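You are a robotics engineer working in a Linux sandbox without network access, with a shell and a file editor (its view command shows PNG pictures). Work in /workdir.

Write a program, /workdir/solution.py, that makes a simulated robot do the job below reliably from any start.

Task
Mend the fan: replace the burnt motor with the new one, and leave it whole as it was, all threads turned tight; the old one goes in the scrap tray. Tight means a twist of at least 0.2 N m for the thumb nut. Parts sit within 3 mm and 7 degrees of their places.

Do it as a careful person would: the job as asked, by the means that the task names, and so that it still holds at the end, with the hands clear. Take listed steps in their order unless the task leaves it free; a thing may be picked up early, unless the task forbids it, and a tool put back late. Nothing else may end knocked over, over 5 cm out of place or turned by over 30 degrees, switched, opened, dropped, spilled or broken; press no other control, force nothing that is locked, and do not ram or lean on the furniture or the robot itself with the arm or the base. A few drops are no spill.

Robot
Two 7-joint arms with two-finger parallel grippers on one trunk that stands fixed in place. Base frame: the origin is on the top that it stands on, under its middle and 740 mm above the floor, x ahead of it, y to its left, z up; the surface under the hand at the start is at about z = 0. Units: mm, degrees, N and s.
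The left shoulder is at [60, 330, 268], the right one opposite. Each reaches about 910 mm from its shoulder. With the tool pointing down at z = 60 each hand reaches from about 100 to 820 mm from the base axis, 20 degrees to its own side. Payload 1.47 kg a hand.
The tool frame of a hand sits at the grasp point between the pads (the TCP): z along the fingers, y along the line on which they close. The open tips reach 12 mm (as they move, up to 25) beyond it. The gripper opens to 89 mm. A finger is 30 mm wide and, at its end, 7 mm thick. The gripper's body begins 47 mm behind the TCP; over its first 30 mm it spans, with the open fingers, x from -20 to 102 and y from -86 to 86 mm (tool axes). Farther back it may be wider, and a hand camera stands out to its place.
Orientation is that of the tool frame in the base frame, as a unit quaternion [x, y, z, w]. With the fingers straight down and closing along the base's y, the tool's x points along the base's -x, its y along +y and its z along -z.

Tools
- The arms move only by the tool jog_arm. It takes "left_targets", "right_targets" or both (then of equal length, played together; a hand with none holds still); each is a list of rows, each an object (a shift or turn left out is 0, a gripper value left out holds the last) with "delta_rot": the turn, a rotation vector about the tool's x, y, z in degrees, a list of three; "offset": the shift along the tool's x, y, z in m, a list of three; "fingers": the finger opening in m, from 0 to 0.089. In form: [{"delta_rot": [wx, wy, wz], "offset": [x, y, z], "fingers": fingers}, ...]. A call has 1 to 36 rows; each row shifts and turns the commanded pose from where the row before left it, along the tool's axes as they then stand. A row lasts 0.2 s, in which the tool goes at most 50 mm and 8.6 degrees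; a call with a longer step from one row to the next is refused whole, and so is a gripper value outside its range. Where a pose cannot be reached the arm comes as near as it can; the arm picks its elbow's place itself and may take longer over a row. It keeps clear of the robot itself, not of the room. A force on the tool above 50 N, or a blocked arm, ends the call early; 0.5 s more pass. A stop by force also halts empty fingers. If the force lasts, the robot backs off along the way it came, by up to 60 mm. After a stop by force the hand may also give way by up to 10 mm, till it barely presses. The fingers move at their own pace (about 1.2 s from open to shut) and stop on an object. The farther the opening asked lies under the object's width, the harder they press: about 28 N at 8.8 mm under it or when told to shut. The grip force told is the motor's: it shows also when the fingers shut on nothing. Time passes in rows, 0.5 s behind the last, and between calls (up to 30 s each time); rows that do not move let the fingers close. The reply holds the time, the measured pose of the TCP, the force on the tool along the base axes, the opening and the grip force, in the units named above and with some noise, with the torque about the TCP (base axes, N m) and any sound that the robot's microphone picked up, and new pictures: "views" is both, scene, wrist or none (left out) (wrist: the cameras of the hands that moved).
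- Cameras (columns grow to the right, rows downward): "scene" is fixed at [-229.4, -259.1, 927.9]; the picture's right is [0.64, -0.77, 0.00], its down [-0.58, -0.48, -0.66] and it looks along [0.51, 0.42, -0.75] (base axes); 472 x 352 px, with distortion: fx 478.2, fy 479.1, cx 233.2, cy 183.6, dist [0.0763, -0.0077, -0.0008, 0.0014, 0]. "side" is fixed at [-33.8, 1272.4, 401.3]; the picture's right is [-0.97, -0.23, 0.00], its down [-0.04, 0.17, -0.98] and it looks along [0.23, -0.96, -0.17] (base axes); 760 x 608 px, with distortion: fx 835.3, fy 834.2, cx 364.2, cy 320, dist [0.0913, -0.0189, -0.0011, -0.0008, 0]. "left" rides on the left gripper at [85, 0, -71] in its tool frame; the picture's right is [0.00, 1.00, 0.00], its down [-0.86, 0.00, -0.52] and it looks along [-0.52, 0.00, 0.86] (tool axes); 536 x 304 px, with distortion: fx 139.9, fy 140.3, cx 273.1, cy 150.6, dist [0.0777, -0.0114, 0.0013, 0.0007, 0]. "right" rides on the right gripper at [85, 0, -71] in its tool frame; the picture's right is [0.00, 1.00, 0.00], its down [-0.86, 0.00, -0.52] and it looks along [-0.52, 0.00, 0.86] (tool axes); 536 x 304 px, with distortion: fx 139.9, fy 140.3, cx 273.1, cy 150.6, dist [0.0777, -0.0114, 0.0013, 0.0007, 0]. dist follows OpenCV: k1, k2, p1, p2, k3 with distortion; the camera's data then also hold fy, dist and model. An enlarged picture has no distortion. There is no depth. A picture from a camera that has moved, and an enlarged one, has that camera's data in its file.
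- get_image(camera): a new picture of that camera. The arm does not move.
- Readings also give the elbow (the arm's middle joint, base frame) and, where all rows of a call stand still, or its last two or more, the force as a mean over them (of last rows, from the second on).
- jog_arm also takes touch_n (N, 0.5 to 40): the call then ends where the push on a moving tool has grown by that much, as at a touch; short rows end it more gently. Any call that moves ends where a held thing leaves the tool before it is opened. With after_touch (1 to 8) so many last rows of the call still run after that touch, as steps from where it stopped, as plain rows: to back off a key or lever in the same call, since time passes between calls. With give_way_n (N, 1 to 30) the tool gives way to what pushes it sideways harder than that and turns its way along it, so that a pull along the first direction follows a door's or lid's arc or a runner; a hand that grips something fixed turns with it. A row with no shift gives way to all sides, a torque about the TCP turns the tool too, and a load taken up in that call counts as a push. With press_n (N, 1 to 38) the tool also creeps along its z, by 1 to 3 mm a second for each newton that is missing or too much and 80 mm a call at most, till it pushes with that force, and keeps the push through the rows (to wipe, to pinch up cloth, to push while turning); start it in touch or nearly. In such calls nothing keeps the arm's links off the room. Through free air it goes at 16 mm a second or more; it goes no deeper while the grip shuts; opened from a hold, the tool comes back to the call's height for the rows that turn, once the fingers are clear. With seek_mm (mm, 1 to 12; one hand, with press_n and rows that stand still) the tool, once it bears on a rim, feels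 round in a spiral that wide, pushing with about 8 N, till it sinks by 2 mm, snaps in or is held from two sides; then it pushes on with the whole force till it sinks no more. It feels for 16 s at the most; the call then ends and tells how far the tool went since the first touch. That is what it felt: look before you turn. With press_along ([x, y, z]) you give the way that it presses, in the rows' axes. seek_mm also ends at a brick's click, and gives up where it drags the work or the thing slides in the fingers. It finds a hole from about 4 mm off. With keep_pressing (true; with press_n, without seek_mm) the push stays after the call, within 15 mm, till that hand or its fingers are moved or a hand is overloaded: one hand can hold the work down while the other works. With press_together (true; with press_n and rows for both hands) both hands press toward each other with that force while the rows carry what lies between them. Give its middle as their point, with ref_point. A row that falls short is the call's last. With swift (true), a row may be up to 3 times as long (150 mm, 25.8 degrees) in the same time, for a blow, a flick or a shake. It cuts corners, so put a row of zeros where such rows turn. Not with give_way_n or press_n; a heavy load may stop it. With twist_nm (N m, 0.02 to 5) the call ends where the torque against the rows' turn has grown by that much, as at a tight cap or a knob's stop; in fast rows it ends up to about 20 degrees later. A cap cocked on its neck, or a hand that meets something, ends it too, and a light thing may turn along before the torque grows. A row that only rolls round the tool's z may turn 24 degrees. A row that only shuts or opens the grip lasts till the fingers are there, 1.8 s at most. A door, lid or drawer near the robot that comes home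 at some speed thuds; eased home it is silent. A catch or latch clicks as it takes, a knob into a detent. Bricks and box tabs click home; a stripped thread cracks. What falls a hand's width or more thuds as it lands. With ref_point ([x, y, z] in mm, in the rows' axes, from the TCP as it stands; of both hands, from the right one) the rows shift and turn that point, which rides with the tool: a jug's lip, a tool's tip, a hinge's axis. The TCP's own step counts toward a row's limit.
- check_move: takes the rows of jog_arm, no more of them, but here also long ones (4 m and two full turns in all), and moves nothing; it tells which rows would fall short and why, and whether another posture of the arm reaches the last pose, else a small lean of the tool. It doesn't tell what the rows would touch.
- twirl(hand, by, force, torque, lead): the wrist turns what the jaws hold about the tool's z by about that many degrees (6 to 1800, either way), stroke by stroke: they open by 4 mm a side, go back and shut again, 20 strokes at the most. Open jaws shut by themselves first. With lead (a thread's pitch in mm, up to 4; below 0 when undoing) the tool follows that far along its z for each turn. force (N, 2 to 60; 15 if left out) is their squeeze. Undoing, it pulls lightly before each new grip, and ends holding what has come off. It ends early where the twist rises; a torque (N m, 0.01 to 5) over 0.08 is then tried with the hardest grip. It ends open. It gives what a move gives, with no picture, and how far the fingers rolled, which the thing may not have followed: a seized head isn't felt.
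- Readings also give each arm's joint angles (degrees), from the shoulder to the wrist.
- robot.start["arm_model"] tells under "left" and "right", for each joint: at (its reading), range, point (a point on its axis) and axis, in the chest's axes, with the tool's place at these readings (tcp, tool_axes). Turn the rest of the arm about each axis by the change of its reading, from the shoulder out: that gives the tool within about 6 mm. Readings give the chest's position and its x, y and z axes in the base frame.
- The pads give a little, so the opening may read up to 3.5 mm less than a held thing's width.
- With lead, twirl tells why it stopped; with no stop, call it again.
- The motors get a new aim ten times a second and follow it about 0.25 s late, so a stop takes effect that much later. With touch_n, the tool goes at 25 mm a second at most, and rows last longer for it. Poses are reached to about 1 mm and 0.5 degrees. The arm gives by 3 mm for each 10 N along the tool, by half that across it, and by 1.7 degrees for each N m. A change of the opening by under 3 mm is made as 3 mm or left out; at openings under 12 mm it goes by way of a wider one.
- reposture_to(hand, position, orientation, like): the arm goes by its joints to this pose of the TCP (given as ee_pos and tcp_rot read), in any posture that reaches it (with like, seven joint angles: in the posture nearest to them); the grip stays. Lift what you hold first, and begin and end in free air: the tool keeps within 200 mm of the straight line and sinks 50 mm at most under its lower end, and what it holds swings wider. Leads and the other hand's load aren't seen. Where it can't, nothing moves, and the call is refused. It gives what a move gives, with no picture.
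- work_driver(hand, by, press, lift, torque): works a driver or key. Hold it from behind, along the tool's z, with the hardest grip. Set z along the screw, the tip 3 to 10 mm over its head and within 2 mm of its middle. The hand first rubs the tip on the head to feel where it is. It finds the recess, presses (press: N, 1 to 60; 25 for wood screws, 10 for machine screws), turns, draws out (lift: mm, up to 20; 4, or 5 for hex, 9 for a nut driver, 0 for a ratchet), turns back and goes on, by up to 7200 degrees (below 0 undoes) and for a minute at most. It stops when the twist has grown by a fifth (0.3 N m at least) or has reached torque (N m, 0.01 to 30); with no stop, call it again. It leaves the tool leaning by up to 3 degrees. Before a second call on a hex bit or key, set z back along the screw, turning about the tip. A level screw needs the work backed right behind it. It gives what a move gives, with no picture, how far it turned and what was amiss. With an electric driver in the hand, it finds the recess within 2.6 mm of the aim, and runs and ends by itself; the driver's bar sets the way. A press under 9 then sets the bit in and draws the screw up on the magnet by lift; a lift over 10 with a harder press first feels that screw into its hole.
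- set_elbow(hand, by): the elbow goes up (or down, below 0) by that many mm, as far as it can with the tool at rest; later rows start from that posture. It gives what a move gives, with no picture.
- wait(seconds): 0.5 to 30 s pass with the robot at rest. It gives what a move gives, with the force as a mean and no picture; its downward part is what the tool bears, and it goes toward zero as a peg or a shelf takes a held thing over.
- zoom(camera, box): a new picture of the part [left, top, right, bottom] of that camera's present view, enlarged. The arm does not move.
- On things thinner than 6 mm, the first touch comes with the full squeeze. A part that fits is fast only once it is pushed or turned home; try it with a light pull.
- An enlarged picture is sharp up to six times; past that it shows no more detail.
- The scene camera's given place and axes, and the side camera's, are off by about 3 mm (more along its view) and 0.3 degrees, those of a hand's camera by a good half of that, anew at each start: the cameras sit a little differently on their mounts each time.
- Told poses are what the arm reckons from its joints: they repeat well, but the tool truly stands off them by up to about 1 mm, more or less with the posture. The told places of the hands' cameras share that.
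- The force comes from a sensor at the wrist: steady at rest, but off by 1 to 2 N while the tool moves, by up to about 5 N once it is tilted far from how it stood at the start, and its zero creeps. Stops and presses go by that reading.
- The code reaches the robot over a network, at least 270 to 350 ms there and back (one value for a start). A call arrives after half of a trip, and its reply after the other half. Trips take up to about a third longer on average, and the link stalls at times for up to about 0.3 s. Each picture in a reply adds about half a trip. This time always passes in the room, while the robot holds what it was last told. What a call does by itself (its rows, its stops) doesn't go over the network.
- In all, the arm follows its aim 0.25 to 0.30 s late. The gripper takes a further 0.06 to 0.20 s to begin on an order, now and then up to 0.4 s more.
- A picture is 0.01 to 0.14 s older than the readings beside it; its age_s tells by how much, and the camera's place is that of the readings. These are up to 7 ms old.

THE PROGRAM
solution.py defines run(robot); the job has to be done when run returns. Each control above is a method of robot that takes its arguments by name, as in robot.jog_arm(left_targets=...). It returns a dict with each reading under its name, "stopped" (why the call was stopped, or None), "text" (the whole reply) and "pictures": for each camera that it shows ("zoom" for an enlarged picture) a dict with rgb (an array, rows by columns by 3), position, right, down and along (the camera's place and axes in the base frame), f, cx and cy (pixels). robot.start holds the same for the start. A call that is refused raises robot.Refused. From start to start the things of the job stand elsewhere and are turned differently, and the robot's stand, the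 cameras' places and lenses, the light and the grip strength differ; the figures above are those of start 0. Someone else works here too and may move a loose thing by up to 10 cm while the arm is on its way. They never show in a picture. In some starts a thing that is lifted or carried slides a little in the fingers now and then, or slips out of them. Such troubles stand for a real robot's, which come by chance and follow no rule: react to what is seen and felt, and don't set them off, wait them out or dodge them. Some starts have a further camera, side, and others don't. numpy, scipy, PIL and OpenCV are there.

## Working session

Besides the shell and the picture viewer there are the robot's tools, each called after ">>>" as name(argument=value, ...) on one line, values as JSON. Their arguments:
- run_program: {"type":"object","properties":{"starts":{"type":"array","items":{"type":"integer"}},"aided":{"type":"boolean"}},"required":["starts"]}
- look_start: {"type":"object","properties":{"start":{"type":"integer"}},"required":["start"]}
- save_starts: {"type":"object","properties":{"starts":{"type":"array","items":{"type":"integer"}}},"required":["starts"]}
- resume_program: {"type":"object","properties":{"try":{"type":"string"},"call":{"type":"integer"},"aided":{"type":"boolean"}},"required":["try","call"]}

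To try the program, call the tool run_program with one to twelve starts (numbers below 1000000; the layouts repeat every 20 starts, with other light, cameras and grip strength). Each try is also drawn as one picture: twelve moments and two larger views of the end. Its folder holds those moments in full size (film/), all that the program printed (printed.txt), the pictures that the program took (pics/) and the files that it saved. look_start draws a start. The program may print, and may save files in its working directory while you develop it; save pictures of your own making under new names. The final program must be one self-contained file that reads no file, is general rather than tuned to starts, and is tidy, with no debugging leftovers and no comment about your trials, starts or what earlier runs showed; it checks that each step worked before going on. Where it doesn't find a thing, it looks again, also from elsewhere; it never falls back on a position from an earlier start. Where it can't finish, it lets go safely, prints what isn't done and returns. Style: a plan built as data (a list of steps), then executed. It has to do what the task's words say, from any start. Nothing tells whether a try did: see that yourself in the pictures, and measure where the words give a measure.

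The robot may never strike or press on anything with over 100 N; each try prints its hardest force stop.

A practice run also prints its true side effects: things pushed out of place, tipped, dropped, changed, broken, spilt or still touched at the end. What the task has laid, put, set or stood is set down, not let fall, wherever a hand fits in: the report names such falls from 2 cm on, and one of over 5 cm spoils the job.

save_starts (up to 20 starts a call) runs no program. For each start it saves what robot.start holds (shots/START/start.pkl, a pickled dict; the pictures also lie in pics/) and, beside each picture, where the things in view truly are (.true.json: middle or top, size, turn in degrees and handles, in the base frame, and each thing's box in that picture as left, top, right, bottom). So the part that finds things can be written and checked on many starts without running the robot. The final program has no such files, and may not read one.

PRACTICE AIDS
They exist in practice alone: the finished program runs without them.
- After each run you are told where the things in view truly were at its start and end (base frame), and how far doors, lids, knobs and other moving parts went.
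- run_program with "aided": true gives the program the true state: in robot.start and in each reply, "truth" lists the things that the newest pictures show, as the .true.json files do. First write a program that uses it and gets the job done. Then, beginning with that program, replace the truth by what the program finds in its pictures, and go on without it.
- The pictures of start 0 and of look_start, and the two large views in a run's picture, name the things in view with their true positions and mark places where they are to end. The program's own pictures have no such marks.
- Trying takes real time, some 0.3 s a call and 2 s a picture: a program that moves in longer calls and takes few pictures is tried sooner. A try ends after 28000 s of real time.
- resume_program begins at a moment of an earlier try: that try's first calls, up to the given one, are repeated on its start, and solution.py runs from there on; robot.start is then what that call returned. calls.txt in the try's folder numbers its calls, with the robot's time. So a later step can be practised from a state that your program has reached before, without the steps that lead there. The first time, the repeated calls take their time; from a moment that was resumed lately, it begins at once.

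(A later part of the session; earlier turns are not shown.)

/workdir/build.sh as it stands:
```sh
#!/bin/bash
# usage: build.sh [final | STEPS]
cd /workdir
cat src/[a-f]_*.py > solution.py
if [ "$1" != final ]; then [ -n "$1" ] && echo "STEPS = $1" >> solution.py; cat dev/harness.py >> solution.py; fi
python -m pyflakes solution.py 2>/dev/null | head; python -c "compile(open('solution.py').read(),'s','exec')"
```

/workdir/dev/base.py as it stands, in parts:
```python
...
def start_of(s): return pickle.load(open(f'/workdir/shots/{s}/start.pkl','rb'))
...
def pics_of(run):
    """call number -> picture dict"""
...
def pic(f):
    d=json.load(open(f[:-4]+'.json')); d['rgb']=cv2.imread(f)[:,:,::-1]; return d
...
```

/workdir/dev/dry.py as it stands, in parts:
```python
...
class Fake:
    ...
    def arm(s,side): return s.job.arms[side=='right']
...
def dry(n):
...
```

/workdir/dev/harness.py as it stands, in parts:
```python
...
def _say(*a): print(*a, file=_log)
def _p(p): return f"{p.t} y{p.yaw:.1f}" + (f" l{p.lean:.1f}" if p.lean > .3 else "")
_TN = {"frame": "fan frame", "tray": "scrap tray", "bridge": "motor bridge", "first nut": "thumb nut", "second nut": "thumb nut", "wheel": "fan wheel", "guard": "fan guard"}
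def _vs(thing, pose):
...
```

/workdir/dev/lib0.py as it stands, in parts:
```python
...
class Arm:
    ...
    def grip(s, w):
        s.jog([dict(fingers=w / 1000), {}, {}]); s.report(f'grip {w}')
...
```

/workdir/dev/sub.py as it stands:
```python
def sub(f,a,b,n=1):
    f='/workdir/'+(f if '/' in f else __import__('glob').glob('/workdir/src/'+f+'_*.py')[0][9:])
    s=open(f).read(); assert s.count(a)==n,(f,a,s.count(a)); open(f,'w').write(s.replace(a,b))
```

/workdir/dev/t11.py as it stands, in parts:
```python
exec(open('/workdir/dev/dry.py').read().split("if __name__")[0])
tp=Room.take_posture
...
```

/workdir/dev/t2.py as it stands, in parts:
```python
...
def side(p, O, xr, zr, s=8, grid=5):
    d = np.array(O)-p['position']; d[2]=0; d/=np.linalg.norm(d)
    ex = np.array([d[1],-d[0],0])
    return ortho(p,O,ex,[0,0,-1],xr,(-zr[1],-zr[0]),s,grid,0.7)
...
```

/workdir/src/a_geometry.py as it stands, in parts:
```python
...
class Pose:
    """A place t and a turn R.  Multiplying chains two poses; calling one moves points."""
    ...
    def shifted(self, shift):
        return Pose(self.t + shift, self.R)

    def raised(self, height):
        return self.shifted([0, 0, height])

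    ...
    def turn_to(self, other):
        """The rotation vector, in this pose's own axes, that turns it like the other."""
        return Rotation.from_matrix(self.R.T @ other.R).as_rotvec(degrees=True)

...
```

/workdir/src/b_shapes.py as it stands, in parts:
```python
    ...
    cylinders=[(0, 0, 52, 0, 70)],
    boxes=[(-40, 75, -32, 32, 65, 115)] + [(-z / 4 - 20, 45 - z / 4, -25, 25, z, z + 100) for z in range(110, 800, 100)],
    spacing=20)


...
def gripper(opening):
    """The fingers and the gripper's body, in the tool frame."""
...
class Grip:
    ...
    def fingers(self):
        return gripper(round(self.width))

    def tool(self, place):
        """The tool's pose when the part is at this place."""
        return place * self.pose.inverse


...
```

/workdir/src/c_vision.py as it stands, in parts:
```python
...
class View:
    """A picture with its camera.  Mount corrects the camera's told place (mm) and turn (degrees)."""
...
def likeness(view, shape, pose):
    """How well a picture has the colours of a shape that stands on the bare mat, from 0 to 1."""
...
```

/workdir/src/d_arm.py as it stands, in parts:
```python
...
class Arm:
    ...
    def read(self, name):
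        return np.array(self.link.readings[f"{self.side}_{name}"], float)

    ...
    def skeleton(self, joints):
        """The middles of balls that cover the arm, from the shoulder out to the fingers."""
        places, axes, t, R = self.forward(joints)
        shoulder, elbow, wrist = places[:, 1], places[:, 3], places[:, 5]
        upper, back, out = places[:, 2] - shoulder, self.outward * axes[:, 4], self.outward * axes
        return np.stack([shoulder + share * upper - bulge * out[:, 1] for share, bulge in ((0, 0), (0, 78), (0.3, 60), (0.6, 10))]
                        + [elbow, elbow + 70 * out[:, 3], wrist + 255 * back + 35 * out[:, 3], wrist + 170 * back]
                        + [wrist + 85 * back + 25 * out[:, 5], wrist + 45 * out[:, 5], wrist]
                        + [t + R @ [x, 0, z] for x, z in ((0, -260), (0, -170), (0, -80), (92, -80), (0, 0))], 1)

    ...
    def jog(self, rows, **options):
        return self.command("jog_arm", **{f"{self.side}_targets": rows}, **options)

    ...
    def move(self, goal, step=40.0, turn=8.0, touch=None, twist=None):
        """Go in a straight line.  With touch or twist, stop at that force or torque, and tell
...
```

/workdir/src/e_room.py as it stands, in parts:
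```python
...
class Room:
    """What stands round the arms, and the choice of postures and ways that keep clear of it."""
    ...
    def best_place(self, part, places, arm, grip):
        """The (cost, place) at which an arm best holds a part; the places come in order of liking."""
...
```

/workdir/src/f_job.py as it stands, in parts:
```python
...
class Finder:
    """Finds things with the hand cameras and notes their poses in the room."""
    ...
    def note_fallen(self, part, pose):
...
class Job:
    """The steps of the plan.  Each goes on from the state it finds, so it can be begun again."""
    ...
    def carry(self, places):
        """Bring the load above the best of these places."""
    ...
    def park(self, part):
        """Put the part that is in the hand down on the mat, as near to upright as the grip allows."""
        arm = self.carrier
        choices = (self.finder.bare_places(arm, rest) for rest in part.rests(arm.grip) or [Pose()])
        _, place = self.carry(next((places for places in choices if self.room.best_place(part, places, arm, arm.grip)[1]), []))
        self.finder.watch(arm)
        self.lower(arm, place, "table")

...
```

```bash
cd /workdir && cat dev/harness.py dev/dry.py dev/base.py dev/at.py dev/dryall.sh dev/exp.sh lg.sh dev/sub.py; ls runs | tail -40
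```

```text
# ===== development harness (not part of the final program) =====
import pickle as _pk, time as _tm, sys as _sys, os as _os
np.set_printoptions(precision=1, suppress=True, linewidth=220)
cv2.setNumThreads(1)
_log = open("log.txt", "w", buffering=1); _S = dict(n=0, truth={}, job=None, t0=_tm.time(), fits=[], pic=0)
def _say(*a): print(*a, file=_log)
def _p(p): return f"{p.t} y{p.yaw:.1f}" + (f" l{p.lean:.1f}" if p.lean > .3 else "")
_TN = {"frame": "fan frame", "tray": "scrap tray", "bridge": "motor bridge", "first nut": "thumb nut", "second nut": "thumb nut", "wheel": "fan wheel", "guard": "fan guard"}
def _vs(thing, pose):
    ts = _S["truth"].get(_TN.get(thing.name, thing.name))
    if not ts: return ""
    out = []
    for t in ts:
        off = {"new motor": (-14, 0, 0), "burnt motor": (-14, 0, 0), "fan wheel": (-0.6, 1.2, 0)}.get(t["name"], (0, 0, 0))
        tp = upright(*t["centre"][:2], t["foot_top_z"][0], t["yaw"] + 90) * Pose(off)
        out.append((np.linalg.norm(pose.t - tp.t), f" ERR {pose.t - tp.t} {wrap(pose.yaw - tp.yaw, max(thing.shape.period, 1)):.1f} tilt {t['tilt']}"))
    return min(out)[1]
_call = Link.call
def _logged(self, control, **kw):
    try: r = _call(self, control, **kw)
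    except Trouble as e:
        _say(f"  [{_S['n']}] REFUSED {control} {e} {[(k, np.round(v, 2).tolist()) for k, v in kw.items() if k in ('position', 'orientation', 'like')]} {kw.get('hand')} at {[self.readings[s + '_joint angles'] for s in ('left', 'right')]}"); raise
    _S["n"] += 1
    if r.get("pictures") and r.get("truth") is not None:
        _S["truth"] = {}
        for t in r["truth"]: _S["truth"].setdefault(t["name"], []).append(t)
    if control in ("zoom", "get_image"):
        _S["pic"] = _S["n"]; return r
    if control == "check_move":
        if "every row" not in r["text"]: _say(f"  [{_S['n']}] check_move {r['text']}")
        return r
    side = kw.get("hand") or ("left" if "left_targets" in kw else "right")
    g = lambda k: np.array(self.readings[f"{side}_{k}"], float)
    R = Rotation.from_quat(g("tcp_rot")).as_matrix()
    rows = kw.get(side + "_targets", [])
    opts = {k: v for k, v in kw.items() if k not in (side + "_targets", "hand", "position", "orientation", "like")}
    if "like" in kw and np.abs(np.array(kw["like"]) - g("joint angles")).max() > 3: opts["LIKE"] = np.array(kw["like"]).round().astype(int).tolist()
    fing = [row["fingers"] for row in rows if "fingers" in row]
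    extra = [l for l in r["text"].split("\n") if not l.startswith(("left_", "right_", "chest", "time_s", "head pan", "stopped in row", "stops so far")) and "joints allow" not in l]
    _say(f"  [{_S['n']}] t={self.readings['time_s']:.0f} {side[0]} {control[:4]}{len(rows) or ''} {opts or ''}{fing or ''} p={g('ee_pos')} y{np.degrees(np.arctan2(R[1,0],R[0,0])):.0f} l{180-Pose(R=R).lean:.1f} F={g('contact_force')} T={g('ft_torque')[2]:.2f} w={g('grip_width')} g={g('gripper_force')} j={g('joint angles').round().astype(int)} {(r['stopped'] or '').replace('the force on the tool changed by as much as was asked', 'TOUCH').split('; the commanded')[0][:140]} {' | '.join(extra)[:160]}")
    return r
Link.call = _logged
_fit = fit
def fit(view, shape, guess, play, others=(), axes=np.eye(3)):
    pose, score = _fit(view, shape, guess, play, others, axes)
    job = _S["job"]; cands = [t for t in job.things.values() if t.shape is shape]
    thing = min(cands, key=lambda t: np.linalg.norm(t.pose.t - guess.t) if t.pose and t.place != "hand" else 0 if t.place == "hand" and guess.t[2] > 100 else 999)
    who = _sys._getframe(1).f_code.co_name
    _say(f"    fit {who} #{_S['pic']} {thing.name} s={score:.2f} like={likeness(view, shape, pose):.2f} {_p(pose)} d={(pose.t - guess.t) @ axes} {guess.turn_to(pose)}{_vs(thing, pose)}")
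    names = {id(v): k for k, v in globals().items() if isinstance(v, Shape)}
    _S["fits"].append(dict(n=_S["pic"], who=who, shape=names[id(shape)], guess=(guess.t, guess.R), pose=(pose.t, pose.R), play=list(play), axes=axes, score=score,
        others=[(names.get(id(s)), p.t, p.R) for s, p in others], camera=(view.camera.t, view.camera.R), fingers=[(s.boxes[1, 1].max(), p.t, p.R) for s, p in view.fingers], truth=_S["truth"]))
    return pose, score
_calibrate = calibrate
def calibrate(*a):
    m, p = _calibrate(*a); _say("    mount", m.round(2).tolist(), _p(p), _vs(_S["job"].frame, p)); return m, p
_search = Chart.search
def _searched(self, shape, *a, **k):
    r = _search(self, shape, *a, **k); _say("    search", [k for k, v in globals().items() if v is shape], [(round(s, 2), p.t[:2].round().tolist(), round(p.yaw)) for s, p in r]); return r
Chart.search = _searched
_carry_out = Job.carry_out
def _carried(self, step, names):
    _S["job"] = self
    _say(f"== {step.__name__} {names} call {_S['n']} real {_tm.time() - _S['t0']:.0f} cpu {_tm.process_time():.0f}")
    try: return _carry_out(self, step, names)
    finally:
        _pk.dump(_S["fits"], open("fits.pkl", "wb"))
        _pk.dump(dict(things={k: (t.pose and (t.pose.t, t.pose.R), t.seat and (t.seat.t, t.seat.R), t.place, t.tight) for k, t in self.things.items()},
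                      mounts=[a.mount for a in self.arms], low=self.room.low, high=self.room.high), open(f"state_{_S['n']:04d}.pkl", "wb"))
Job.carry_out = _carried
_print = print
def print(*a, **k):
    _print(*a, **k)
    if "file" not in k: _print("!!", *a, file=_log)
if globals().get("STEPS"): PLAN = PLAN[:STEPS]
import os; os.environ['OMP_NUM_THREADS']=os.environ['OPENBLAS_NUM_THREADS']='1'
exec(open('/workdir/dev/base.py').read())
V=int(os.environ.get('V',0)); JIT=int(os.environ.get('JIT',0))
class Fake:
    class Refused(Exception): pass
    def __init__(s,n):
        s.start=start_of(n); s.n=n; s.t=0; s.log=[]
    def reply(s,arm,j,pose,stopped=None,**kw):
        lim=np.minimum(j-arm.limits[:,0],arm.limits[:,1]-j).min()
        if lim<0: s.log.append(f'LIMIT {arm.side} {j.round()}')
        r={arm.side+'_joint angles':j,arm.side+'_ee_pos':pose.t,arm.side+'_tcp_rot':Rotation.from_matrix(pose.R).as_quat(),'stopped':stopped,'text':'heard'}
        r.update({arm.side+'_'+k:v for k,v in kw.items()}); return r
    def arm(s,side): return s.job.arms[side=='right']
    def reposture_to(s,hand,position,orientation,like):
        a=s.arm(hand); p=Pose(position,Rotation.from_quat(orientation).as_matrix()); j,ok=a.solve(np.array([like]),p); s.t+=3
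        if V>1: print('     swing',hand,p.t.round(),j[0].round())
        return s.reply(a,j[0],p)
    def check_move(s,**k): return {'text':'every row is in reach','stopped':None}
    def twirl(s,hand,by,**k):
        a=s.arm(hand); s.t+=165
        if by<0: return s.reply(a,a.joints,a.pose,'come off',grip_width=24.8,gripper_force=28)
        return s.reply(a,a.joints,a.pose.raised(-8),'twist',grip_width=37,gripper_force=0)
    def jog_arm(s,left_targets=None,right_targets=None,touch_n=None,twist_nm=None):
        a=s.arm('left' if left_targets else 'right'); p=a.pose; j=a.joints[None]; kw={}; stopped=None; s.t+=.8
        for row in left_targets or right_targets:
            s.t+=.2
            q=p*Pose(np.array(row.get('offset',[0,0,0]))*1000,spin(*row.get('delta_rot',[0,0,0])))
            if 'fingers' in row:
                w=row['fingers']*1000; part=s.part
                if w<20 and part is not None and a.pose.t[2]<150 and a.pose.lean>155: kw=dict(grip_width=part.handling.width,gripper_force=28)
                else: kw=dict(grip_width=w,gripper_force=0)
            if twist_nm and s.step=='screw_on' and s.part.turns>5.8 and abs(a.pose.turn_to(q)[2])>30: stopped='twist'
            if touch_n:
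                if a.load and q.t[2]<p.t[2]:
                    c=q*a.grip; seat=s.job.room.seat(a.load)
                    z=seat.t[2]+{NUT:6,GUARD:5}.get(a.load.shape,0) if np.linalg.norm((c.t-seat.t)[:2])<5 else 4 if a.load.name=='burnt motor' else 0
                    if c.t[2]<z: stopped='as much as was asked'
                elif a.load and s.step=='snap_on' and np.linalg.norm((q*a.grip).t-s.job.room.seat(a.load).t)<9: stopped='as much as was asked'
                elif a.way_back and min(q([15,0,24])[2],q([-15,0,24])[2])<6: stopped='as much as was asked'
            if stopped: break
            j=j+np.eye(7)[6]*row.get('delta_rot',[0,0,0])[2]*-a.outward
            p=q; j,ok=a.solve(j,p)
            if not ok[0]: s.log.append('UNREACHED')
        kw['ft_torque']=[0,0,.3*(kw.get('grip_width',a.opening)<30)]
        return s.reply(a,j[0],p,stopped,**kw)
Arm.push=lambda s,*a,**k: True
LAY=[(110,321,282,-164,503,170),(160,194,308,-5,427,118),(10,26,137,157,394,52),(-40,230,105,-1,481,-110),(110,351,236,178,511,83),(160,189,411,-147,436,35),(-40,176,150,-78,510,-62),(60,270,242,0,474,20),(10,228,210,-152,462,13),(60,323,91,-40,518,110),(60,251,367,78,459,63),(60,184,297,63,425,45),(60,311,303,70,472,20),(60,212,359,145,471,82),(-140,72,138,-161,435,-94),(60,245,206,-64,473,-67),(110,295,269,-140,518,142),(10,193,243,66,437,-81),(10,59,213,-141,493,-66),(-40,144,159,-75,398,3)]
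def setup(n):
    T=truth_of(n%20); P={'truth':list(T.values())}
    yf,mx,my,ma,lx,ly=LAY[n%20]
    poses={'frame':upright(180,yf),'leaflet':truth_pose(P,'leaflet'),'new motor':upright(mx,my,0,ma+90)*Pose([-14,0,0])}
    poses['tray']=upright(240,yf-360)
    if JIT:
        rng=np.random.default_rng(n+1000*JIT)
        for _ in range(200):
            a=rng.uniform(0,6.3); p=upright(*(poses['new motor'].t[:2]+rng.uniform(30,100)*np.array([np.cos(a),np.sin(a)])),0,rng.uniform(0,360))
            if p.t[0]>0 and gap([(NEW_MOTOR,p)],[(FRAME,poses['frame']),(LEAFLET,poses['leaflet']),(MAST,Pose()),(COLUMNS,Pose())],40)>=30: poses['new motor']=p; break
    return poses,yf
def dry(n):
    poses,yf=setup(n); robot=Fake(n); job=Job(robot); robot.job=job; room=job.room; F=job.finder
    def survey(missing):
        for arm in room.arms: room.go(arm,hand_down([425,arm.outward*370,HIGH],arm.outward*10))
        room.low[1]=min(room.low[1],yf-646); room.high=np.maximum(room.high,[638,yf+648])
        for t in missing: room.note(t,poses[t.name])
    F.survey=survey; F.check=lambda *a: None; F.check_grip=lambda a: None; F.sits=lambda *a: True
    class C:
        lookup=Chart.lookup; low=np.array([-100,-800]); cell=3; grid=np.stack(np.meshgrid(np.arange(-100,700,3.),np.arange(-800,900,3.),indexing='ij'),-1)
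        def layer(s,*a):
            g=s.grid; m=((g[...,0]>-65)&(g[...,0]<625)&(g[...,1]>yf-640)&(g[...,1]<yf+655)).astype(np.uint8)
            for sh,p in [(job.things[k].shape,p) for k,p in poses.items()]+[(MAST,Pose())]:
                cv2.fillConvexPoly(m,cv2.convexHull(np.int32((p(sh.points)[:,:2]-[-100,-800])/3)[:,::-1].copy()),0)
            for y in (-330,330): cv2.circle(m,((y+800)//3,160//3),25,0,-1)
            return m
    F.chart=C(); F.watch=lambda a: None
    global fit,calibrate
    fit=lambda v,sh,g,*a,**k:(g,.9); calibrate=lambda v,sh,p:(np.zeros(6),p); Arm.look=lambda *a,**k:None
    out=[]; t0=time.time(); bh=room.best_hold
    def best_hold(part):
        a,w,fl=bh(part); out.append(f'hold:{a.side[0]}{"F"*fl}({w[0].t[0]:.0f},{w[0].t[1]:.0f},{np.degrees(np.arctan2(w[0].R[1,0],w[0].R[0,0])):.0f},{180-w[0].lean:.0f})'); return a,w,fl
    room.best_hold=best_hold
    for step,*names in PLAN:
        robot.step=step.__name__; robot.part=job.things[names[0]] if names and job.things[names[0]].handling else None
        t1=time.time()
        try: job.carry_out(step,names)
        except Trouble as e: out.append(f'FAIL {step.__name__} {names} {e}'); break
        if robot.part and job.working and step is not Job.note_yaw:
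            a=job.working[0]; p=robot.part
            out.append(f"{p.name.split()[0][:4]}:{a.side[0]}{'F' if a.flipped else ''}"+(f"({p.pose.t[0]:.0f},{p.pose.t[1]:.0f})" if p.place!='fan' else ''))
        if V: print('  ',step.__name__,names,out[-1:],round(time.time()-t1,1))
    print(n,f'yf={yf:.0f} motor={poses["new motor"].t[:2].round()} sim={robot.t:.0f} cpu={time.time()-t0:.0f}',' '.join(out),sorted(set(robot.log))[:4],flush=True)
if __name__=='__main__':
    for n in map(int,sys.argv[1:]): dry(n)
import pickle, sys, glob, time, json, os
for f in sorted(glob.glob('/workdir/src/[a-f]_*.py')): exec(compile(open(f).read(), f, 'exec'))
np.set_printoptions(precision=2, suppress=True, linewidth=200)
_src=open('/workdir/dev/dims.py').read()
exec(_src[_src.index('def L(n)'):])
def start_of(s): return pickle.load(open(f'/workdir/shots/{s}/start.pkl','rb'))
def truth_of(s):
    out={}
    for f in glob.glob(f'/workdir/shots/{s}/pics/*.true.json'):
        d=json.load(open(f))
        for t in (d if isinstance(d,list) else d['things']): out.setdefault(t['name'],t)
    return out
def pics_of(run):
    """call number -> picture dict"""
    run='/workdir/runs/'+run
    calls=[int(l.split()[0]) for l in open(run+'/calls.txt') if l.split()[-1] in('zoom','get_image')]
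    files=sorted((f for f in glob.glob(run+'/pics/*.png') if not os.path.basename(f).startswith('000')),key=lambda f:int(os.path.basename(f).split('_')[0]))
    if int(os.path.basename(run)[:3])<=24:
        for k in [int(l.split(']')[0][3:]) for l in open(run+'/log.txt') if 'REFUSED' in l]: calls=[c+(c>=k) for c in calls]
    if len(calls)!=len(files): print('pictures',len(calls),len(files))
    return dict(zip(calls,files))
def pic(f):
    d=json.load(open(f[:-4]+'.json')); d['rgb']=cv2.imread(f)[:,:,::-1]; return d
def fits_of(run):
    P=pics_of(run); out=[]
    for r in pickle.load(open(f'/workdir/runs/{run}/fits.pkl','rb')):
        if r['who']=='calibrate' or r['n'] not in P: continue
        r['file']=P[r['n']]; r['run']=run; out.append(r)
    return out
def load_fit(r):
    v=View(pic(r['file']),fingers=[(gripper(round(2*o)) if 0 else gripper(round(r.get('opening',0))),Pose(t,R)) for o,t,R in r['fingers']]); v.camera=Pose(*r['camera']); v.eye=v.camera.t
    return v,globals()[r['shape']],Pose(*r['guess']),Pose(*r['pose']),[(globals()[s],Pose(t,R)) for s,t,R in r['others'] if s]
exec(open('/workdir/dev/base.py').read())
import re
def job_at(run,call,robot=None):
    s=int(run.split('start')[1])%20
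    class R:
        class Refused(Exception): pass
        start=start_of(s)
    job=Job(robot or R()); rd=job.arms[0].link.readings
    for l in open(f'/workdir/runs/{run}/log.txt'):
        m=re.match(r'\s+\[(\d+)\] t=\d+ (.) .*p=\[(.*?)\].* w=(\S+) g=(\S+) j=\[(.*?)\]',l)
        if m and int(m[1])<=call:
            a=job.arms[m[2]=='r']; j=np.array(m[6].split(),float); p=a.tool_poses(j[None])[0]
            rd.update({a.side+'_joint angles':j,a.side+'_ee_pos':np.array(m[3].split(),float),a.side+'_tcp_rot':Rotation.from_matrix(p.R).as_quat(),a.side+'_grip_width':float(m[4]),a.side+'_gripper_force':float(m[5])})
    f=[f for f in sorted(glob.glob(f'/workdir/runs/{run}/state_*.pkl')) if int(f[-8:-4])<=call][-1]; st=pickle.load(open(f,'rb'))
    for k,(p,seat,place,tight) in st['things'].items():
        t=job.things[k]; t.pose=p and Pose(*p); t.seat=seat and Pose(*seat); t.place=place
    job.room.low,job.room.high=st['low'],st['high']
    for a,m in zip(job.arms,st['mounts']): a.mount=m; a.aim=a.pose; a.resting=a.pose.t[2]>370; a.station=a.joints,a.pose; a.rest_posture=a.joints
    return job
(timeout 1500 python dev/dry.py 0 1 2 3 4 5 6 7 8 9 > /tmp/a.txt 2>&1 &  timeout 1500 python dev/dry.py 10 11 12 13 14 15 16 17 18 19 > /tmp/b.txt 2>&1; wait); cat /tmp/a.txt /tmp/b.txt | uniq -c
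#!/bin/bash
# usage: exp.sh FILE  -> solution.py = sources + arm model + FILE
cd /workdir
cat src/[a-f]_*.py > solution.py
python - >> solution.py <<'PY'
import pickle
s=pickle.load(open('/workdir/shots/0/start.pkl','rb'))
import json,numpy as np
print("false = False; _MODEL =", json.dumps(s['arm_model'],default=lambda a:np.asarray(a).tolist()))
print("_LENS =", json.dumps({k:{n:np.asarray(v).tolist() for n,v in s['pictures'][k].items() if n!='rgb'} for k in ('left','right')}))
print("_TOOLS =", json.dumps({k:[np.asarray(s[k+'_ee_pos']).tolist(),np.asarray(s[k+'_tcp_rot']).tolist()] for k in ('left','right')}))
print('''
def resumed_job(robot):
    r = robot.wait(seconds=0.5)
    robot.start.update({k: v for k, v in r.items() if k != "pictures"}); robot.start["arm_model"] = _MODEL
    robot.start["pictures"] = {k: robot.get_image(camera=k)["pictures"][k] for k in ("left", "right")}
    return Job(robot)
''')
PY
cat dev/harness.py $1 >> solution.py
python -c "compile(open('solution.py').read(),'s','exec')"
#!/bin/bash
# usage: lg.sh RUN FROMCALL TOCALL [width]
awk -v a=$2 -v b=$3 '{ if (match($0,/^  \[[0-9]+\]/)) n=substr($0,4,RLENGTH-4)+0; if (n>=a && n<=b) print }' /workdir/runs/$1/log.txt | sed -e 's/  */ /g' -e 's/\[ /[/g' -e 's/ \]/]/g' -e "s/{'touch_n': /{T/" -e 's/ tilt 0$//' -e 's/stopped in row \([0-9]*\) ([a-z]* hand):/@\1/' | cut -c1-${4:-200}
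def sub(f,a,b,n=1):
    f='/workdir/'+(f if '/' in f else __import__('glob').glob('/workdir/src/'+f+'_*.py')[0][9:])
    s=open(f).read(); assert s.count(a)==n,(f,a,s.count(a)); open(f,'w').write(s.replace(a,b))
019_start1
019_start14
019_start16
019_start17
019_start19
019_start2
019_start5
020_start0
020_start14
021_start0
021_start1
021_start14
021_start16
021_start17
021_start18
021_start19
021_start2
021_start5
021_start9
022_start14
023_start14
024_start14
025_start18
026_start18
027_start18
029_start0
029_start1
029_start11
029_start13
029_start14
029_start18
029_start19
029_start2
029_start3
029_start5
029_start7
029_start9
030_start3
031_start5
032_start5
```

```bash
cd /workdir && cat > /tmp/p1.py <<'EOF'
exec(open('/workdir/dev/sub.py').read())
sub('b','''    boxes=[(-40, 75, -32, 32, 65, 115)] + [(-z / 4 - 20, 45 - z / 4, -25, 25, z, z + 100) for z in range(110, 800, 100)],
''','''    boxes=[(-40, 75, -32, 32, 65, 115)]
    + [(-z / 4 - 20, 45 - z / 4, -25, 25, z, z + 100) for z in range(110, 800, 100)],
''')
sub('d','''        return np.stack([shoulder + share * upper - bulge * out[:, 1] for share, bulge in ((0, 0), (0, 78), (0.3, 60), (0.6, 10))]
''','''        return np.stack([shoulder + share * upper - bulge * out[:, 1]
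                         for share, bulge in ((0, 0), (0, 78), (0.3, 60), (0.6, 10))]
''')
sub('f','''        _, place = self.carry(next((places for places in choices if self.room.best_place(part, places, arm, arm.grip)[1]), []))
''','''        feasible = (places for places in choices if self.room.best_place(part, places, arm, arm.grip)[1])
        _, place = self.carry(next(feasible, []))
''')
s=open('/workdir/dev/harness.py').read()
a=s.index('_fit = fit'); b=s.index('_calibrate = calibrate')
s=s[:a]+'''_look = Arm.look
def _looked(self, *a, **k):
    v = _look(self, *a, **k); v.n = _S["n"]; v.opening = round(self.opening); v.truth = _S["truth"]; return v
Arm.look = _looked
_names = {id(v): k for k, v in globals().items() if isinstance(v, Shape)}
def _vw(v): return dict(n=v.n, camera=(v.camera.t, v.camera.R), opening=v.opening, tool=(v.fingers[0][1].t, v.fingers[0][1].R))
_fit = fit
def fit(views, shape, guess, play, others=(), axes=np.eye(3)):
    pose, score = _fit(views, shape, guess, play, others, axes)
    who = _sys._getframe(1).f_code.co_name
    if who == "examine": return pose, score
    job = _S["job"]; cands = [t for t in job.things.values() if t.shape is shape]
    thing = min(cands, key=lambda t: np.linalg.norm(t.pose.t - guess.t) if t.pose and t.place != "hand" else 0 if t.place == "hand" and guess.t[2] > 100 else 999)
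    _say(f"    fit {who} #{views[0].n} {thing.name} s={score:.2f} like={likeness(views[0], shape, pose):.2f} {_p(pose)} d={(pose.t - guess.t) @ axes} {guess.turn_to(pose)}{_vs(thing, pose)}")
    _S["fits"].append(dict(views=[_vw(v) for v in views], who=who, shape=_names[id(shape)], guess=(guess.t, guess.R), pose=(pose.t, pose.R), play=list(play), axes=axes, score=score,
        others=[(_names.get(id(s)), p.t, p.R) for s, p in others], truth=views[0].truth))
    return pose, score
def _state(job):
    return dict(things={k: (t.pose and (t.pose.t, t.pose.R), t.seat and (t.seat.t, t.seat.R), t.place, t.tight) for k, t in job.things.items()},
                mounts=[a.mount for a in job.arms], low=job.room.low, high=job.room.high)
_look_round = Finder.look_round
def _looked_round(self, point, margin):
    views = _look_round(self, point, margin); _say(f"    look_round {point} {margin:.0f} {[v.n for v in views]}")
    _S.setdefault("rounds", []).append(dict(views=[_vw(v) for v in views], point=point, margin=margin, state=_state(_S["job"]), truth=[v.truth for v in views], part=_S.get("hunted")))
    _pk.dump(_S["rounds"], open("rounds.pkl", "wb")); return views
Finder.look_round = _looked_round
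_hunt = Finder.hunt
def _hunted(self, part):
    _S["hunted"] = part.name; _say(f"    hunt {part.name} last {_p(part.pose)}"); t0 = _tm.process_time()
    _hunt(self, part); _say(f"    found {part.name} {part.place} {_p(part.pose)} mid {part.pose(part.shape.middle)} cpu {_tm.process_time() - t0:.0f} TRUE {[(t['centre'], t['tilt']) for t in _S['truth'].get(_TN.get(part.name, part.name), [])]}")
Finder.hunt = _hunted
_best_grip = Room.best_grip
def _gripped(self, part, *a, **k):
    r = _best_grip(self, part, *a, **k)
    if _sys._getframe(1).f_code.co_name == "reach": _say(f"    grip {part.name} cost {r[0]:.1f}", r[1] and f"{r[1].side} makeshift {r[2].makeshift} short {r[2].short:.1f} tool {_p(r[2].tool(part.pose))}")
    return r
Room.best_grip = _gripped
_rise = Job.rise
def _risen(self, arm):
    part = arm.load; key = part and (part.name, _S["step"])
    if part and key in _S.get("drops", {}) and arm.pose.t[2] < 150:
        h, dx, dy = _S["drops"].pop(key); _say(f"    TEST DROP {key} {h} {dx} {dy}")
        arm.move(arm.aim.raised(h), step=4); arm.move(arm.aim.shifted([dx, dy, 0]), step=4)
        arm.jog([{"fingers": (arm.grip.width + 8) / 1000}, {}, {}, {"fingers": 0}, {}])
    _rise(self, arm)
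Job.rise = _risen
'''+s[b:]
s=s.replace('''    _S["job"] = self
''','''    if _S["job"] is None and globals().get("DROPS"): _S["drops"] = DROPS(self)
    _S["job"] = self; _S["step"] = step.__name__
''')
a=s.index('        _pk.dump(dict(things='); b=s.index('Job.carry_out = _carried')
s=s[:a]+'''        _pk.dump(_state(self), open(f"state_{_S['n']:04d}.pkl", "wb"))
'''+s[b:]
open('/workdir/dev/harness.py','w').write(s)

s=open('/workdir/dev/base.py').read()
a=s.index('def fits_of')
s=s[:a]+'''def view_of(P,r):
    v=View(pic(P[r['n']]),fingers=[(gripper(r['opening']),Pose(*r['tool']))]); v.camera=Pose(*r['camera']); v.eye=v.camera.t; v.file=P[r['n']]; return v
def fits_of(run):
    P=pics_of(run); out=[]
    for r in pickle.load(open(f'/workdir/runs/{run}/fits.pkl','rb')):
        if r['who']=='calibrate': continue
        r['P']=P; r['run']=run; r['n']=r['views'][0]['n']; out.append(r)
    return out
def load_fit(r):
    return [view_of(r['P'],v) for v in r['views']],globals()[r['shape']],Pose(*r['guess']),Pose(*r['pose']),[(globals()[s],Pose(t,R)) for s,t,R in r['others'] if s]
def restore(job,st):
    for k,(p,seat,place,tight) in st['things'].items():
        t=job.things[k]; t.pose=p and Pose(*p); t.seat=seat and Pose(*seat); t.place=place
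    job.room.low,job.room.high=st['low'],st['high']
    for a,m in zip(job.arms,st['mounts']): a.mount=m
def bare_job(n=0):
    class R:
        class Refused(Exception): pass
        start=start_of(n%20)
    return Job(R())
'''
open('/workdir/dev/base.py','w').write(s)

f='/workdir/dev/dry.py'; s=open(f).read()
s=s.replace("if w<20 and part is not None and a.pose.t[2]<150 and a.pose.lean>155: kw=dict(grip_width=part.handling.width,gripper_force=28)","if w<3 and part is not None and a.pose.t[2]<150 and a.grip and not s.job.finder.holding: kw=dict(grip_width=a.grip.width,gripper_force=28)")
s=s.replace("c=q*a.grip;","c=q*a.grip.pose;").replace("(q*a.grip).t","(q*a.grip.pose).t")
s=s.replace("np.maximum(room.high,[638,yf+648])","np.maximum(room.high,[638,yf+648,0])")
s=s.replace("a,w,fl=bh(part); out.append(f'hold:{a.side[0]}{\"F\"*fl}","a,w=bh(part); out.append(f'hold:{a.side[0]}").replace("return a,w,fl","return a,w")
s=s.replace(".handling else None",".handlings else None").replace("{'F' if a.flipped else ''}","")
s=s.replace("and not s.job.finder.holding","")
open(f,'w').write(s)
EOF
python /tmp/p1.py; awk 'length>120{print FILENAME": "FNR}' src/*.py; ./build.sh; time V=1 timeout 550 python dev/dry.py 0
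```

```text
   survey ['leaflet', 'tray', 'frame', 'new motor'] [] 0.1
   calibrate ['frame'] [] 0.9
   take_off ['guard'] ['guar:l(320,460)'] 2.1
   note_yaw ['wheel'] ['guar:l(320,460)'] 0.3
   take_off ['wheel'] ['whee:r(194,-65)'] 0.8
   note_layout ['burnt motor', 'bridge', 'first nut', 'second nut'] ['burn:r'] 0.3
   unscrew ['first nut'] ['firs:r(320,103)'] 0.8
   unscrew ['second nut'] ['seco:r(320,40)'] 0.9
   take_off ['bridge'] ['brid:r(341,-107)'] 0.4
   take_off ['grommet'] ['grom:r(320,166)'] 0.4
   scrap ['burnt motor'] ['burn:r(240,-250)'] 1.8
   put_in ['new motor'] ['new:r'] 0.6
   put_in ['grommet'] ['grom:r'] 0.6
   put_in ['bridge'] ['brid:r'] 0.3
   screw_on ['first nut'] ['firs:r'] 2.9
   screw_on ['second nut'] ['seco:r'] 2.1
   put_in ['wheel'] ['whee:r'] 0.7
   snap_on ['guard'] ['guar:l'] 0.6
   clear_hands [] ['guar:l'] 0.1
0 yf=110 motor=[317. 295.] sim=1218 cpu=17 hold:r(45,-79,105,55) guar:l(320,460) whee:r(194,-65) burn:r firs:r(320,103) seco:r(320,40) brid:r(341,-107) grom:r(320,166) burn:r(240,-250) new:r grom:r brid:r firs:r seco:r whee:r guar:l []
real	0m17.618s
user	0m17.111s
sys	0m0.121s
```

```bash
cd /workdir && time bash dev/dryall.sh
```

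```text
      1 0 yf=110 motor=[317. 295.] sim=1218 cpu=16 hold:r(45,-79,105,55) guar:l(320,460) whee:r(194,-65) burn:r firs:r(320,103) seco:r(320,40) brid:r(341,-107) grom:r(320,166) burn:r(240,-250) new:r grom:r brid:r firs:r seco:r whee:r guar:l []
      1 Traceback (most recent call last):
      1   File "/workdir/dev/dry.py", line 92, in <module>
      1     for n in map(int,sys.argv[1:]): dry(n)
      1                                     ~~~^^^
      1   File "/workdir/dev/dry.py", line 84, in dry
      1     try: job.carry_out(step,names)
      1          ~~~~~~~~~~~~~^^^^^^^^^^^^
      1   File "/workdir/src/f_job.py", line 707, in carry_out
      1     return step(self, *(self.things[name] for name in names))
      1   File "/workdir/src/f_job.py", line 646, in put_in
      1     arm, _ = self.offer(part)
      1              ~~~~~~~~~~^^^^^^
      1   File "/workdir/src/f_job.py", line 620, in offer
      1     self.fetch(part, seats)
      1     ~~~~~~~~~~^^^^^^^^^^^^^
      1   File "/workdir/src/f_job.py", line 512, in fetch
      1     self.recover(part)
      1     ~~~~~~~~~~~~^^^^^^
      1   File "/workdir/src/f_job.py", line 494, in recover
      1     self.finder.hunt(part)
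      1     ~~~~~~~~~~~~~~~~^^^^^^
      1   File "/workdir/src/f_job.py", line 241, in hunt
      1     if not any(self.examine(part, lead) for lead in self.leads(part)):
      1            ~~~^^^^^^^^^^^^^^^^^^^^^^^^^^^^^^^^^^^^^^^^^^^^^^^^^^^^^^^
      1   File "/workdir/src/f_job.py", line 241, in <genexpr>
      1     if not any(self.examine(part, lead) for lead in self.leads(part)):
      1                                                     ~~~~~~~~~~^^^^^^
      1   File "/workdir/src/f_job.py", line 184, in leads
      1     yield from islice(self.candidates(chart, part), 1)
      1   File "/workdir/src/f_job.py", line 34, in candidates
      1     for score, guess in chart.search(thing.shape):
      1                         ~~~~~~~~~~~~^^^^^^^^^^^^^
      1   File "/workdir/src/c_vision.py", line 208, in search
      1     padded = {(name, h): np.pad(self.layer(name, z + h), margin)
      1                                 ~~~~~~~~~~^^^^^^^^^^^^^
      1   File "/workdir/src/c_vision.py", line 195, in layer
      1     found = np.max([v.sample(v.colour(colour), v.project(points), -1.0) for v in self.views], 0)
      1                     ^^^^^^^^
      1 AttributeError: 'NoneType' object has no attribute 'sample'
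      1 Traceback (most recent call last):
      1   File "/workdir/dev/dry.py", line 92, in <module>
      1     for n in map(int,sys.argv[1:]): dry(n)
      1                                     ~~~^^^
      1   File "/workdir/dev/dry.py", line 84, in dry
      1     try: job.carry_out(step,names)
      1          ~~~~~~~~~~~~~^^^^^^^^^^^^
      1   File "/workdir/src/f_job.py", line 707, in carry_out
      1     return step(self, *(self.things[name] for name in names))
      1   File "/workdir/src/f_job.py", line 646, in put_in
      1     arm, _ = self.offer(part)
      1              ~~~~~~~~~~^^^^^^
      1   File "/workdir/src/f_job.py", line 620, in offer
      1     self.fetch(part, seats)
      1     ~~~~~~~~~~^^^^^^^^^^^^^
      1   File "/workdir/src/f_job.py", line 512, in fetch
      1     self.recover(part)
      1     ~~~~~~~~~~~~^^^^^^
      1   File "/workdir/src/f_job.py", line 494, in recover
      1     self.finder.hunt(part)
      1     ~~~~~~~~~~~~~~~~^^^^^^
      1   File "/workdir/src/f_job.py", line 241, in hunt
      1     if not any(self.examine(part, lead) for lead in self.leads(part)):
      1            ~~~^^^^^^^^^^^^^^^^^^^^^^^^^^^^^^^^^^^^^^^^^^^^^^^^^^^^^^^
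      1   File "/workdir/src/f_job.py", line 241, in <genexpr>
      1     if not any(self.examine(part, lead) for lead in self.leads(part)):
      1                                                     ~~~~~~~~~~^^^^^^
      1   File "/workdir/src/f_job.py", line 184, in leads
      1     yield from islice(self.candidates(chart, part), 1)
      1   File "/workdir/src/f_job.py", line 34, in candidates
      1     for score, guess in chart.search(thing.shape):
      1                         ~~~~~~~~~~~~^^^^^^^^^^^^^
      1   File "/workdir/src/c_vision.py", line 208, in search
      1     padded = {(name, h): np.pad(self.layer(name, z + h), margin)
      1                                 ~~~~~~~~~~^^^^^^^^^^^^^
      1   File "/workdir/src/c_vision.py", line 195, in layer
      1     found = np.max([v.sample(v.colour(colour), v.project(points), -1.0) for v in self.views], 0)
      1                     ^^^^^^^^
      1 AttributeError: 'NoneType' object has no attribute 'sample'
real	0m28.191s
user	0m41.350s
sys	0m0.136s
```

```bash
cd /workdir && python - <<'EOF'
f='/workdir/dev/dry.py'; s=open(f).read()
s=s.replace("    room.best_hold=best_hold\n","""    room.best_hold=best_hold
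    def hunt(part): out.append(f'HUNT({part.name},{part.pose.t.round()})'); F.note_fallen(part,part.pose)
    F.hunt=hunt; bg=room.best_grip
    def best_grip(part,*a,**k):
        r=bg(part,*a,**k)
        if sys._getframe(1).f_code.co_name=='reach' and (r[0]>20): out.append(f'[{part.name} cost {r[0]:.0f} {r[1] and r[1].side} mk {r[1] and r[2].makeshift} w {r[1] and r[2].width} lean {r[1] and round(180-r[2].tool(part.pose).lean)}]')
        return r
    room.best_grip=best_grip
""")
open(f,'w').write(s)
EOF
time bash dev/dryall.sh
```

```text
      1 0 yf=110 motor=[317. 295.] sim=1218 cpu=16 hold:r(45,-79,105,55) guar:l(320,460) whee:r(194,-65) burn:r firs:r(320,103) seco:r(320,40) brid:r(341,-107) grom:r(320,166) burn:r(240,-250) new:r grom:r brid:r firs:r seco:r whee:r guar:l []
      1 1 yf=160 motor=[193. 294.] sim=1327 cpu=18 hold:r(45,-79,105,55) guar:l(320,460) whee:r(173,-23) burn:r firs:r(362,-170) seco:r(425,-170) brid:r(404,-254) grom:r(509,-170) burn:r(240,-200) [new motor cost 32 right mk True w 4 lean 20] HUNT(new motor,[ 362. -338.    0.]) new:r grom:r brid:r [first nut cost 20 right mk False w 24.8 lean 0] firs:r [second nut cost 22 right mk False w 24.8 lean 0] seco:r whee:r guar:l []
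      1 2 yf=10 motor=[ 31. 150.] sim=1305 cpu=20 hold:l(45,79,-105,55) guar:r(425,-275) whee:r(152,187) burn:r firs:r(215,-128) seco:r(299,-212) brid:r(404,-422) grom:r(551,-233) burn:l(218,-350) [new motor cost 28 right mk False w 46 lean 0] new:r grom:r brid:r firs:l seco:l whee:r guar:r []
      1 3 yf=-40 motor=[230.  91.] sim=1239 cpu=17 hold:r(49,-85,120,63) guar:l(320,208) whee:l(194,-212) burn:l firs:l(320,-44) seco:l(320,19) brid:l(320,-170) grom:l(467,166) burn:r(240,-400) new:r grom:l brid:l firs:l seco:l whee:l guar:r []
      1 4 yf=110 motor=[351. 250.] sim=1215 cpu=16 hold:r(45,-79,105,55) guar:l(341,418) whee:r(194,-65) burn:r firs:r(320,103) seco:r(320,40) brid:r(341,-86) grom:r(383,-191) burn:r(240,-250) new:r grom:r brid:r firs:r seco:r whee:r guar:l []
      7 Beginning a step again: no grip suits the new motor
      1 5 yf=160 motor=[181. 423.] sim=1445 cpu=39 hold:r(45,-79,105,55) guar:l(362,376) whee:r(173,-23) burn:r firs:r(278,19) seco:r(278,-44) brid:r(383,-275) grom:r(488,-254) burn:r(218,-200) [new motor cost 34 left mk True w 4 lean 35] HUNT(new motor,[509. 313.   0.]) [new motor cost 28 left mk True w 4 lean 0] HUNT(new motor,[509. 313.   0.]) [new motor cost 28 left mk True w 4 lean 0] HUNT(new motor,[509. 313.   0.]) [new motor cost 29 left mk True w 4 lean 0] HUNT(new motor,[509. 313.   0.]) [new motor cost 29 left mk True w 4 lean 0] HUNT(new motor,[509. 313.   0.]) [new motor cost 29 left mk True w 4 lean 0] HUNT(new motor,[509. 313.   0.]) [new motor cost 29 left mk True w 4 lean 0] HUNT(new motor,[509. 313.   0.]) [new motor cost 29 left mk True w 4 lean 0] HUNT(new motor,[509. 313.   0.]) [new motor cost 29 left mk True w 4 lean 0] HUNT(new motor,[509. 313.   0.]) [new motor cost 31 left mk True w 4 lean 20] HUNT(new motor,[509. 313.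   0.]) [new motor cost 31 left mk True w 4 lean 20] HUNT(new motor,[509. 313.   0.]) [new motor cost 31 left mk True w 4 lean 20] HUNT(new motor,[509. 313.   0.]) [new motor cost 31 left mk True w 4 lean 20] HUNT(new motor,[509. 313.   0.]) [new motor cost 31 left mk True w 4 lean 20] HUNT(new motor,[509. 313.   0.]) [new motor cost 31 left mk True w 4 lean 20] HUNT(new motor,[509. 313.   0.]) [new motor cost 32 left mk True w 4 lean 0] HUNT(new motor,[509. 334.   0.]) [new motor cost 27 left mk True w 4 lean 0] HUNT(new motor,[509. 334.   0.]) [new motor cost 27 left mk True w 4 lean 0] HUNT(new motor,[509. 334.   0.]) [new motor cost 27 left mk True w 4 lean 0] HUNT(new motor,[509. 334.   0.]) [new motor cost 27 left mk True w 4 lean 0] HUNT(new motor,[509. 334.   0.]) [new motor cost 27 left mk True w 4 lean 0] HUNT(new motor,[509. 334.   0.]) [new motor cost 27 left mk True w 4 lean 0] HUNT(new motor,[509. 334.   0.]) [new motor cost 27 left mk True w 4 lean 0] HUNT(new motor,[509. 334.   0.]) [new motor cost 27 left mk True w 4 lean 0] HUNT(new motor,[509. 334.   0.]) FAIL put_in ['new motor'] no grip suits the new motor []
      1 6 yf=-40 motor=[162. 147.] sim=1241 cpu=16 hold:l(45,79,-105,55) guar:r(425,-401) whee:r(299,124) burn:r firs:l(320,-44) seco:l(320,19) brid:l(152,-191) grom:l(320,-107) burn:r(240,-400) new:r grom:r brid:l firs:l seco:l whee:l guar:r []
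      1 7 yf=60 motor=[270. 228.] sim=1252 cpu=15 hold:r(45,-79,105,55) guar:l(362,355) whee:l(173,-128) burn:l firs:l(320,19) seco:r(299,-65) brid:r(320,-170) grom:r(173,208) burn:l(240,-300) new:r grom:r brid:r firs:r seco:r whee:l guar:l []
      1 8 yf=10 motor=[221. 222.] sim=1245 cpu=17 hold:r(49,-85,120,63) guar:l(362,355) whee:l(173,-170) burn:l firs:l(320,-44) seco:l(299,-107) brid:l(509,355) grom:l(278,-170) burn:l(218,-350) new:r grom:l brid:l firs:l seco:l whee:l guar:l []
      1 9 yf=60 motor=[314.  80.] sim=1253 cpu=15 hold:r(45,-79,105,55) guar:l(341,397) whee:l(173,-128) burn:l firs:l(320,-2) seco:r(299,-65) brid:r(173,208) grom:r(362,-44) burn:l(240,-300) new:l grom:l brid:r firs:r seco:r whee:l guar:l []
      1 10 yf=60 motor=[265. 364.] sim=1309 cpu=20 hold:r(45,-79,105,55) guar:l(404,397) whee:l(173,-128) burn:l firs:l(320,-23) seco:r(278,-86) brid:r(173,208) grom:r(320,-128) burn:l(240,-300) [new motor cost 30 left mk True w 4 lean 20] HUNT(new motor,[278. 523.   0.]) new:l grom:l brid:r firs:r seco:r whee:l guar:l []
      1 11 yf=60 motor=[196. 291.] sim=1363 cpu=19 hold:r(45,-79,105,55) guar:l(362,376) whee:l(173,-128) burn:l firs:l(278,-86) seco:r(152,208) brid:r(404,-275) grom:r(299,-149) burn:l(240,-300) [new motor cost 32 right mk True w 4 lean 20] HUNT(new motor,[ 488. -254.    0.]) new:r grom:l brid:r firs:l [second nut cost 21 right mk False w 24.8 lean 0] seco:r whee:l guar:l []
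      1 12 yf=60 motor=[324. 298.] sim=1259 cpu=17 hold:r(45,-79,105,55) guar:l(404,397) whee:l(173,-128) burn:l firs:l(320,61) seco:r(320,124) brid:r(173,208) grom:r(278,-86) burn:l(240,-300) new:r grom:r brid:r firs:r seco:r whee:l guar:l []
      1 13 yf=60 motor=[220. 370.] sim=1294 cpu=19 hold:r(45,-79,105,55) guar:l(362,418) whee:l(173,-128) burn:l firs:l(320,61) seco:r(320,124) brid:r(173,208) grom:r(278,-86) burn:l(240,-300) [new motor cost 33 right mk True w 4 lean 20] HUNT(new motor,[ 362. -191.    0.]) new:r grom:r brid:r firs:r seco:r whee:l guar:l []
      1 14 yf=-140 motor=[ 67. 151.] sim=1296 cpu=16 hold:l(45,79,-105,55) guar:r(215,61) whee:l(341,208) burn:l firs:l(446,187) seco:l(215,-275) brid:l(530,208) grom:l(446,250) burn:r(240,-500) new:l grom:l brid:l [first nut cost 22 left mk False w 24.8 lean 0] firs:l seco:l whee:l guar:l []
      1 15 yf=60 motor=[232. 200.] sim=1279 cpu=17 hold:l(85,49,-150,63) guar:r(404,-422) whee:r(257,-128) burn:r firs:r(320,61) seco:r(320,-23) brid:r(341,187) grom:r(152,-86) burn:l(240,-300) new:l grom:l brid:r firs:r seco:r whee:l guar:r []
      1 16 yf=110 motor=[286. 280.] sim=1217 cpu=15 hold:r(45,-79,105,55) guar:l(341,418) whee:r(194,-65) burn:r firs:r(320,103) seco:r(320,40) brid:r(341,-65) grom:r(278,-128) burn:r(240,-250) new:r grom:r brid:r firs:r seco:r whee:r guar:l []
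      1 17 yf=10 motor=[206. 237.] sim=1264 cpu=18 hold:l(49,85,-120,63) guar:r(425,-422) whee:r(236,-170) burn:r firs:r(173,145) seco:r(236,145) brid:r(341,187) grom:r(131,187) burn:r(240,-350) new:r grom:r brid:r firs:r seco:r whee:l guar:r []
      1 18 yf=10 motor=[ 50. 224.] sim=1230 cpu=17 hold:r(49,-85,120,63) guar:l(320,229) whee:l(173,-170) burn:l firs:l(320,19) seco:l(320,-44) brid:l(299,-170) grom:l(467,250) burn:l(218,-350) [new motor cost 24 right mk False w 46 lean 20] new:r grom:l brid:l firs:l seco:l whee:l guar:r []
      1 19 yf=-40 motor=[130. 155.] sim=1296 cpu=17 hold:l(45,79,-105,55) guar:r(425,-338) whee:r(383,-506) burn:r firs:l(152,-191) seco:l(215,-191) brid:l(362,313) grom:l(215,103) burn:l(240,-400) new:r grom:r brid:l firs:l seco:l whee:r guar:r []
real	3m12.101s
user	6m3.314s
sys	0m0.389s
```

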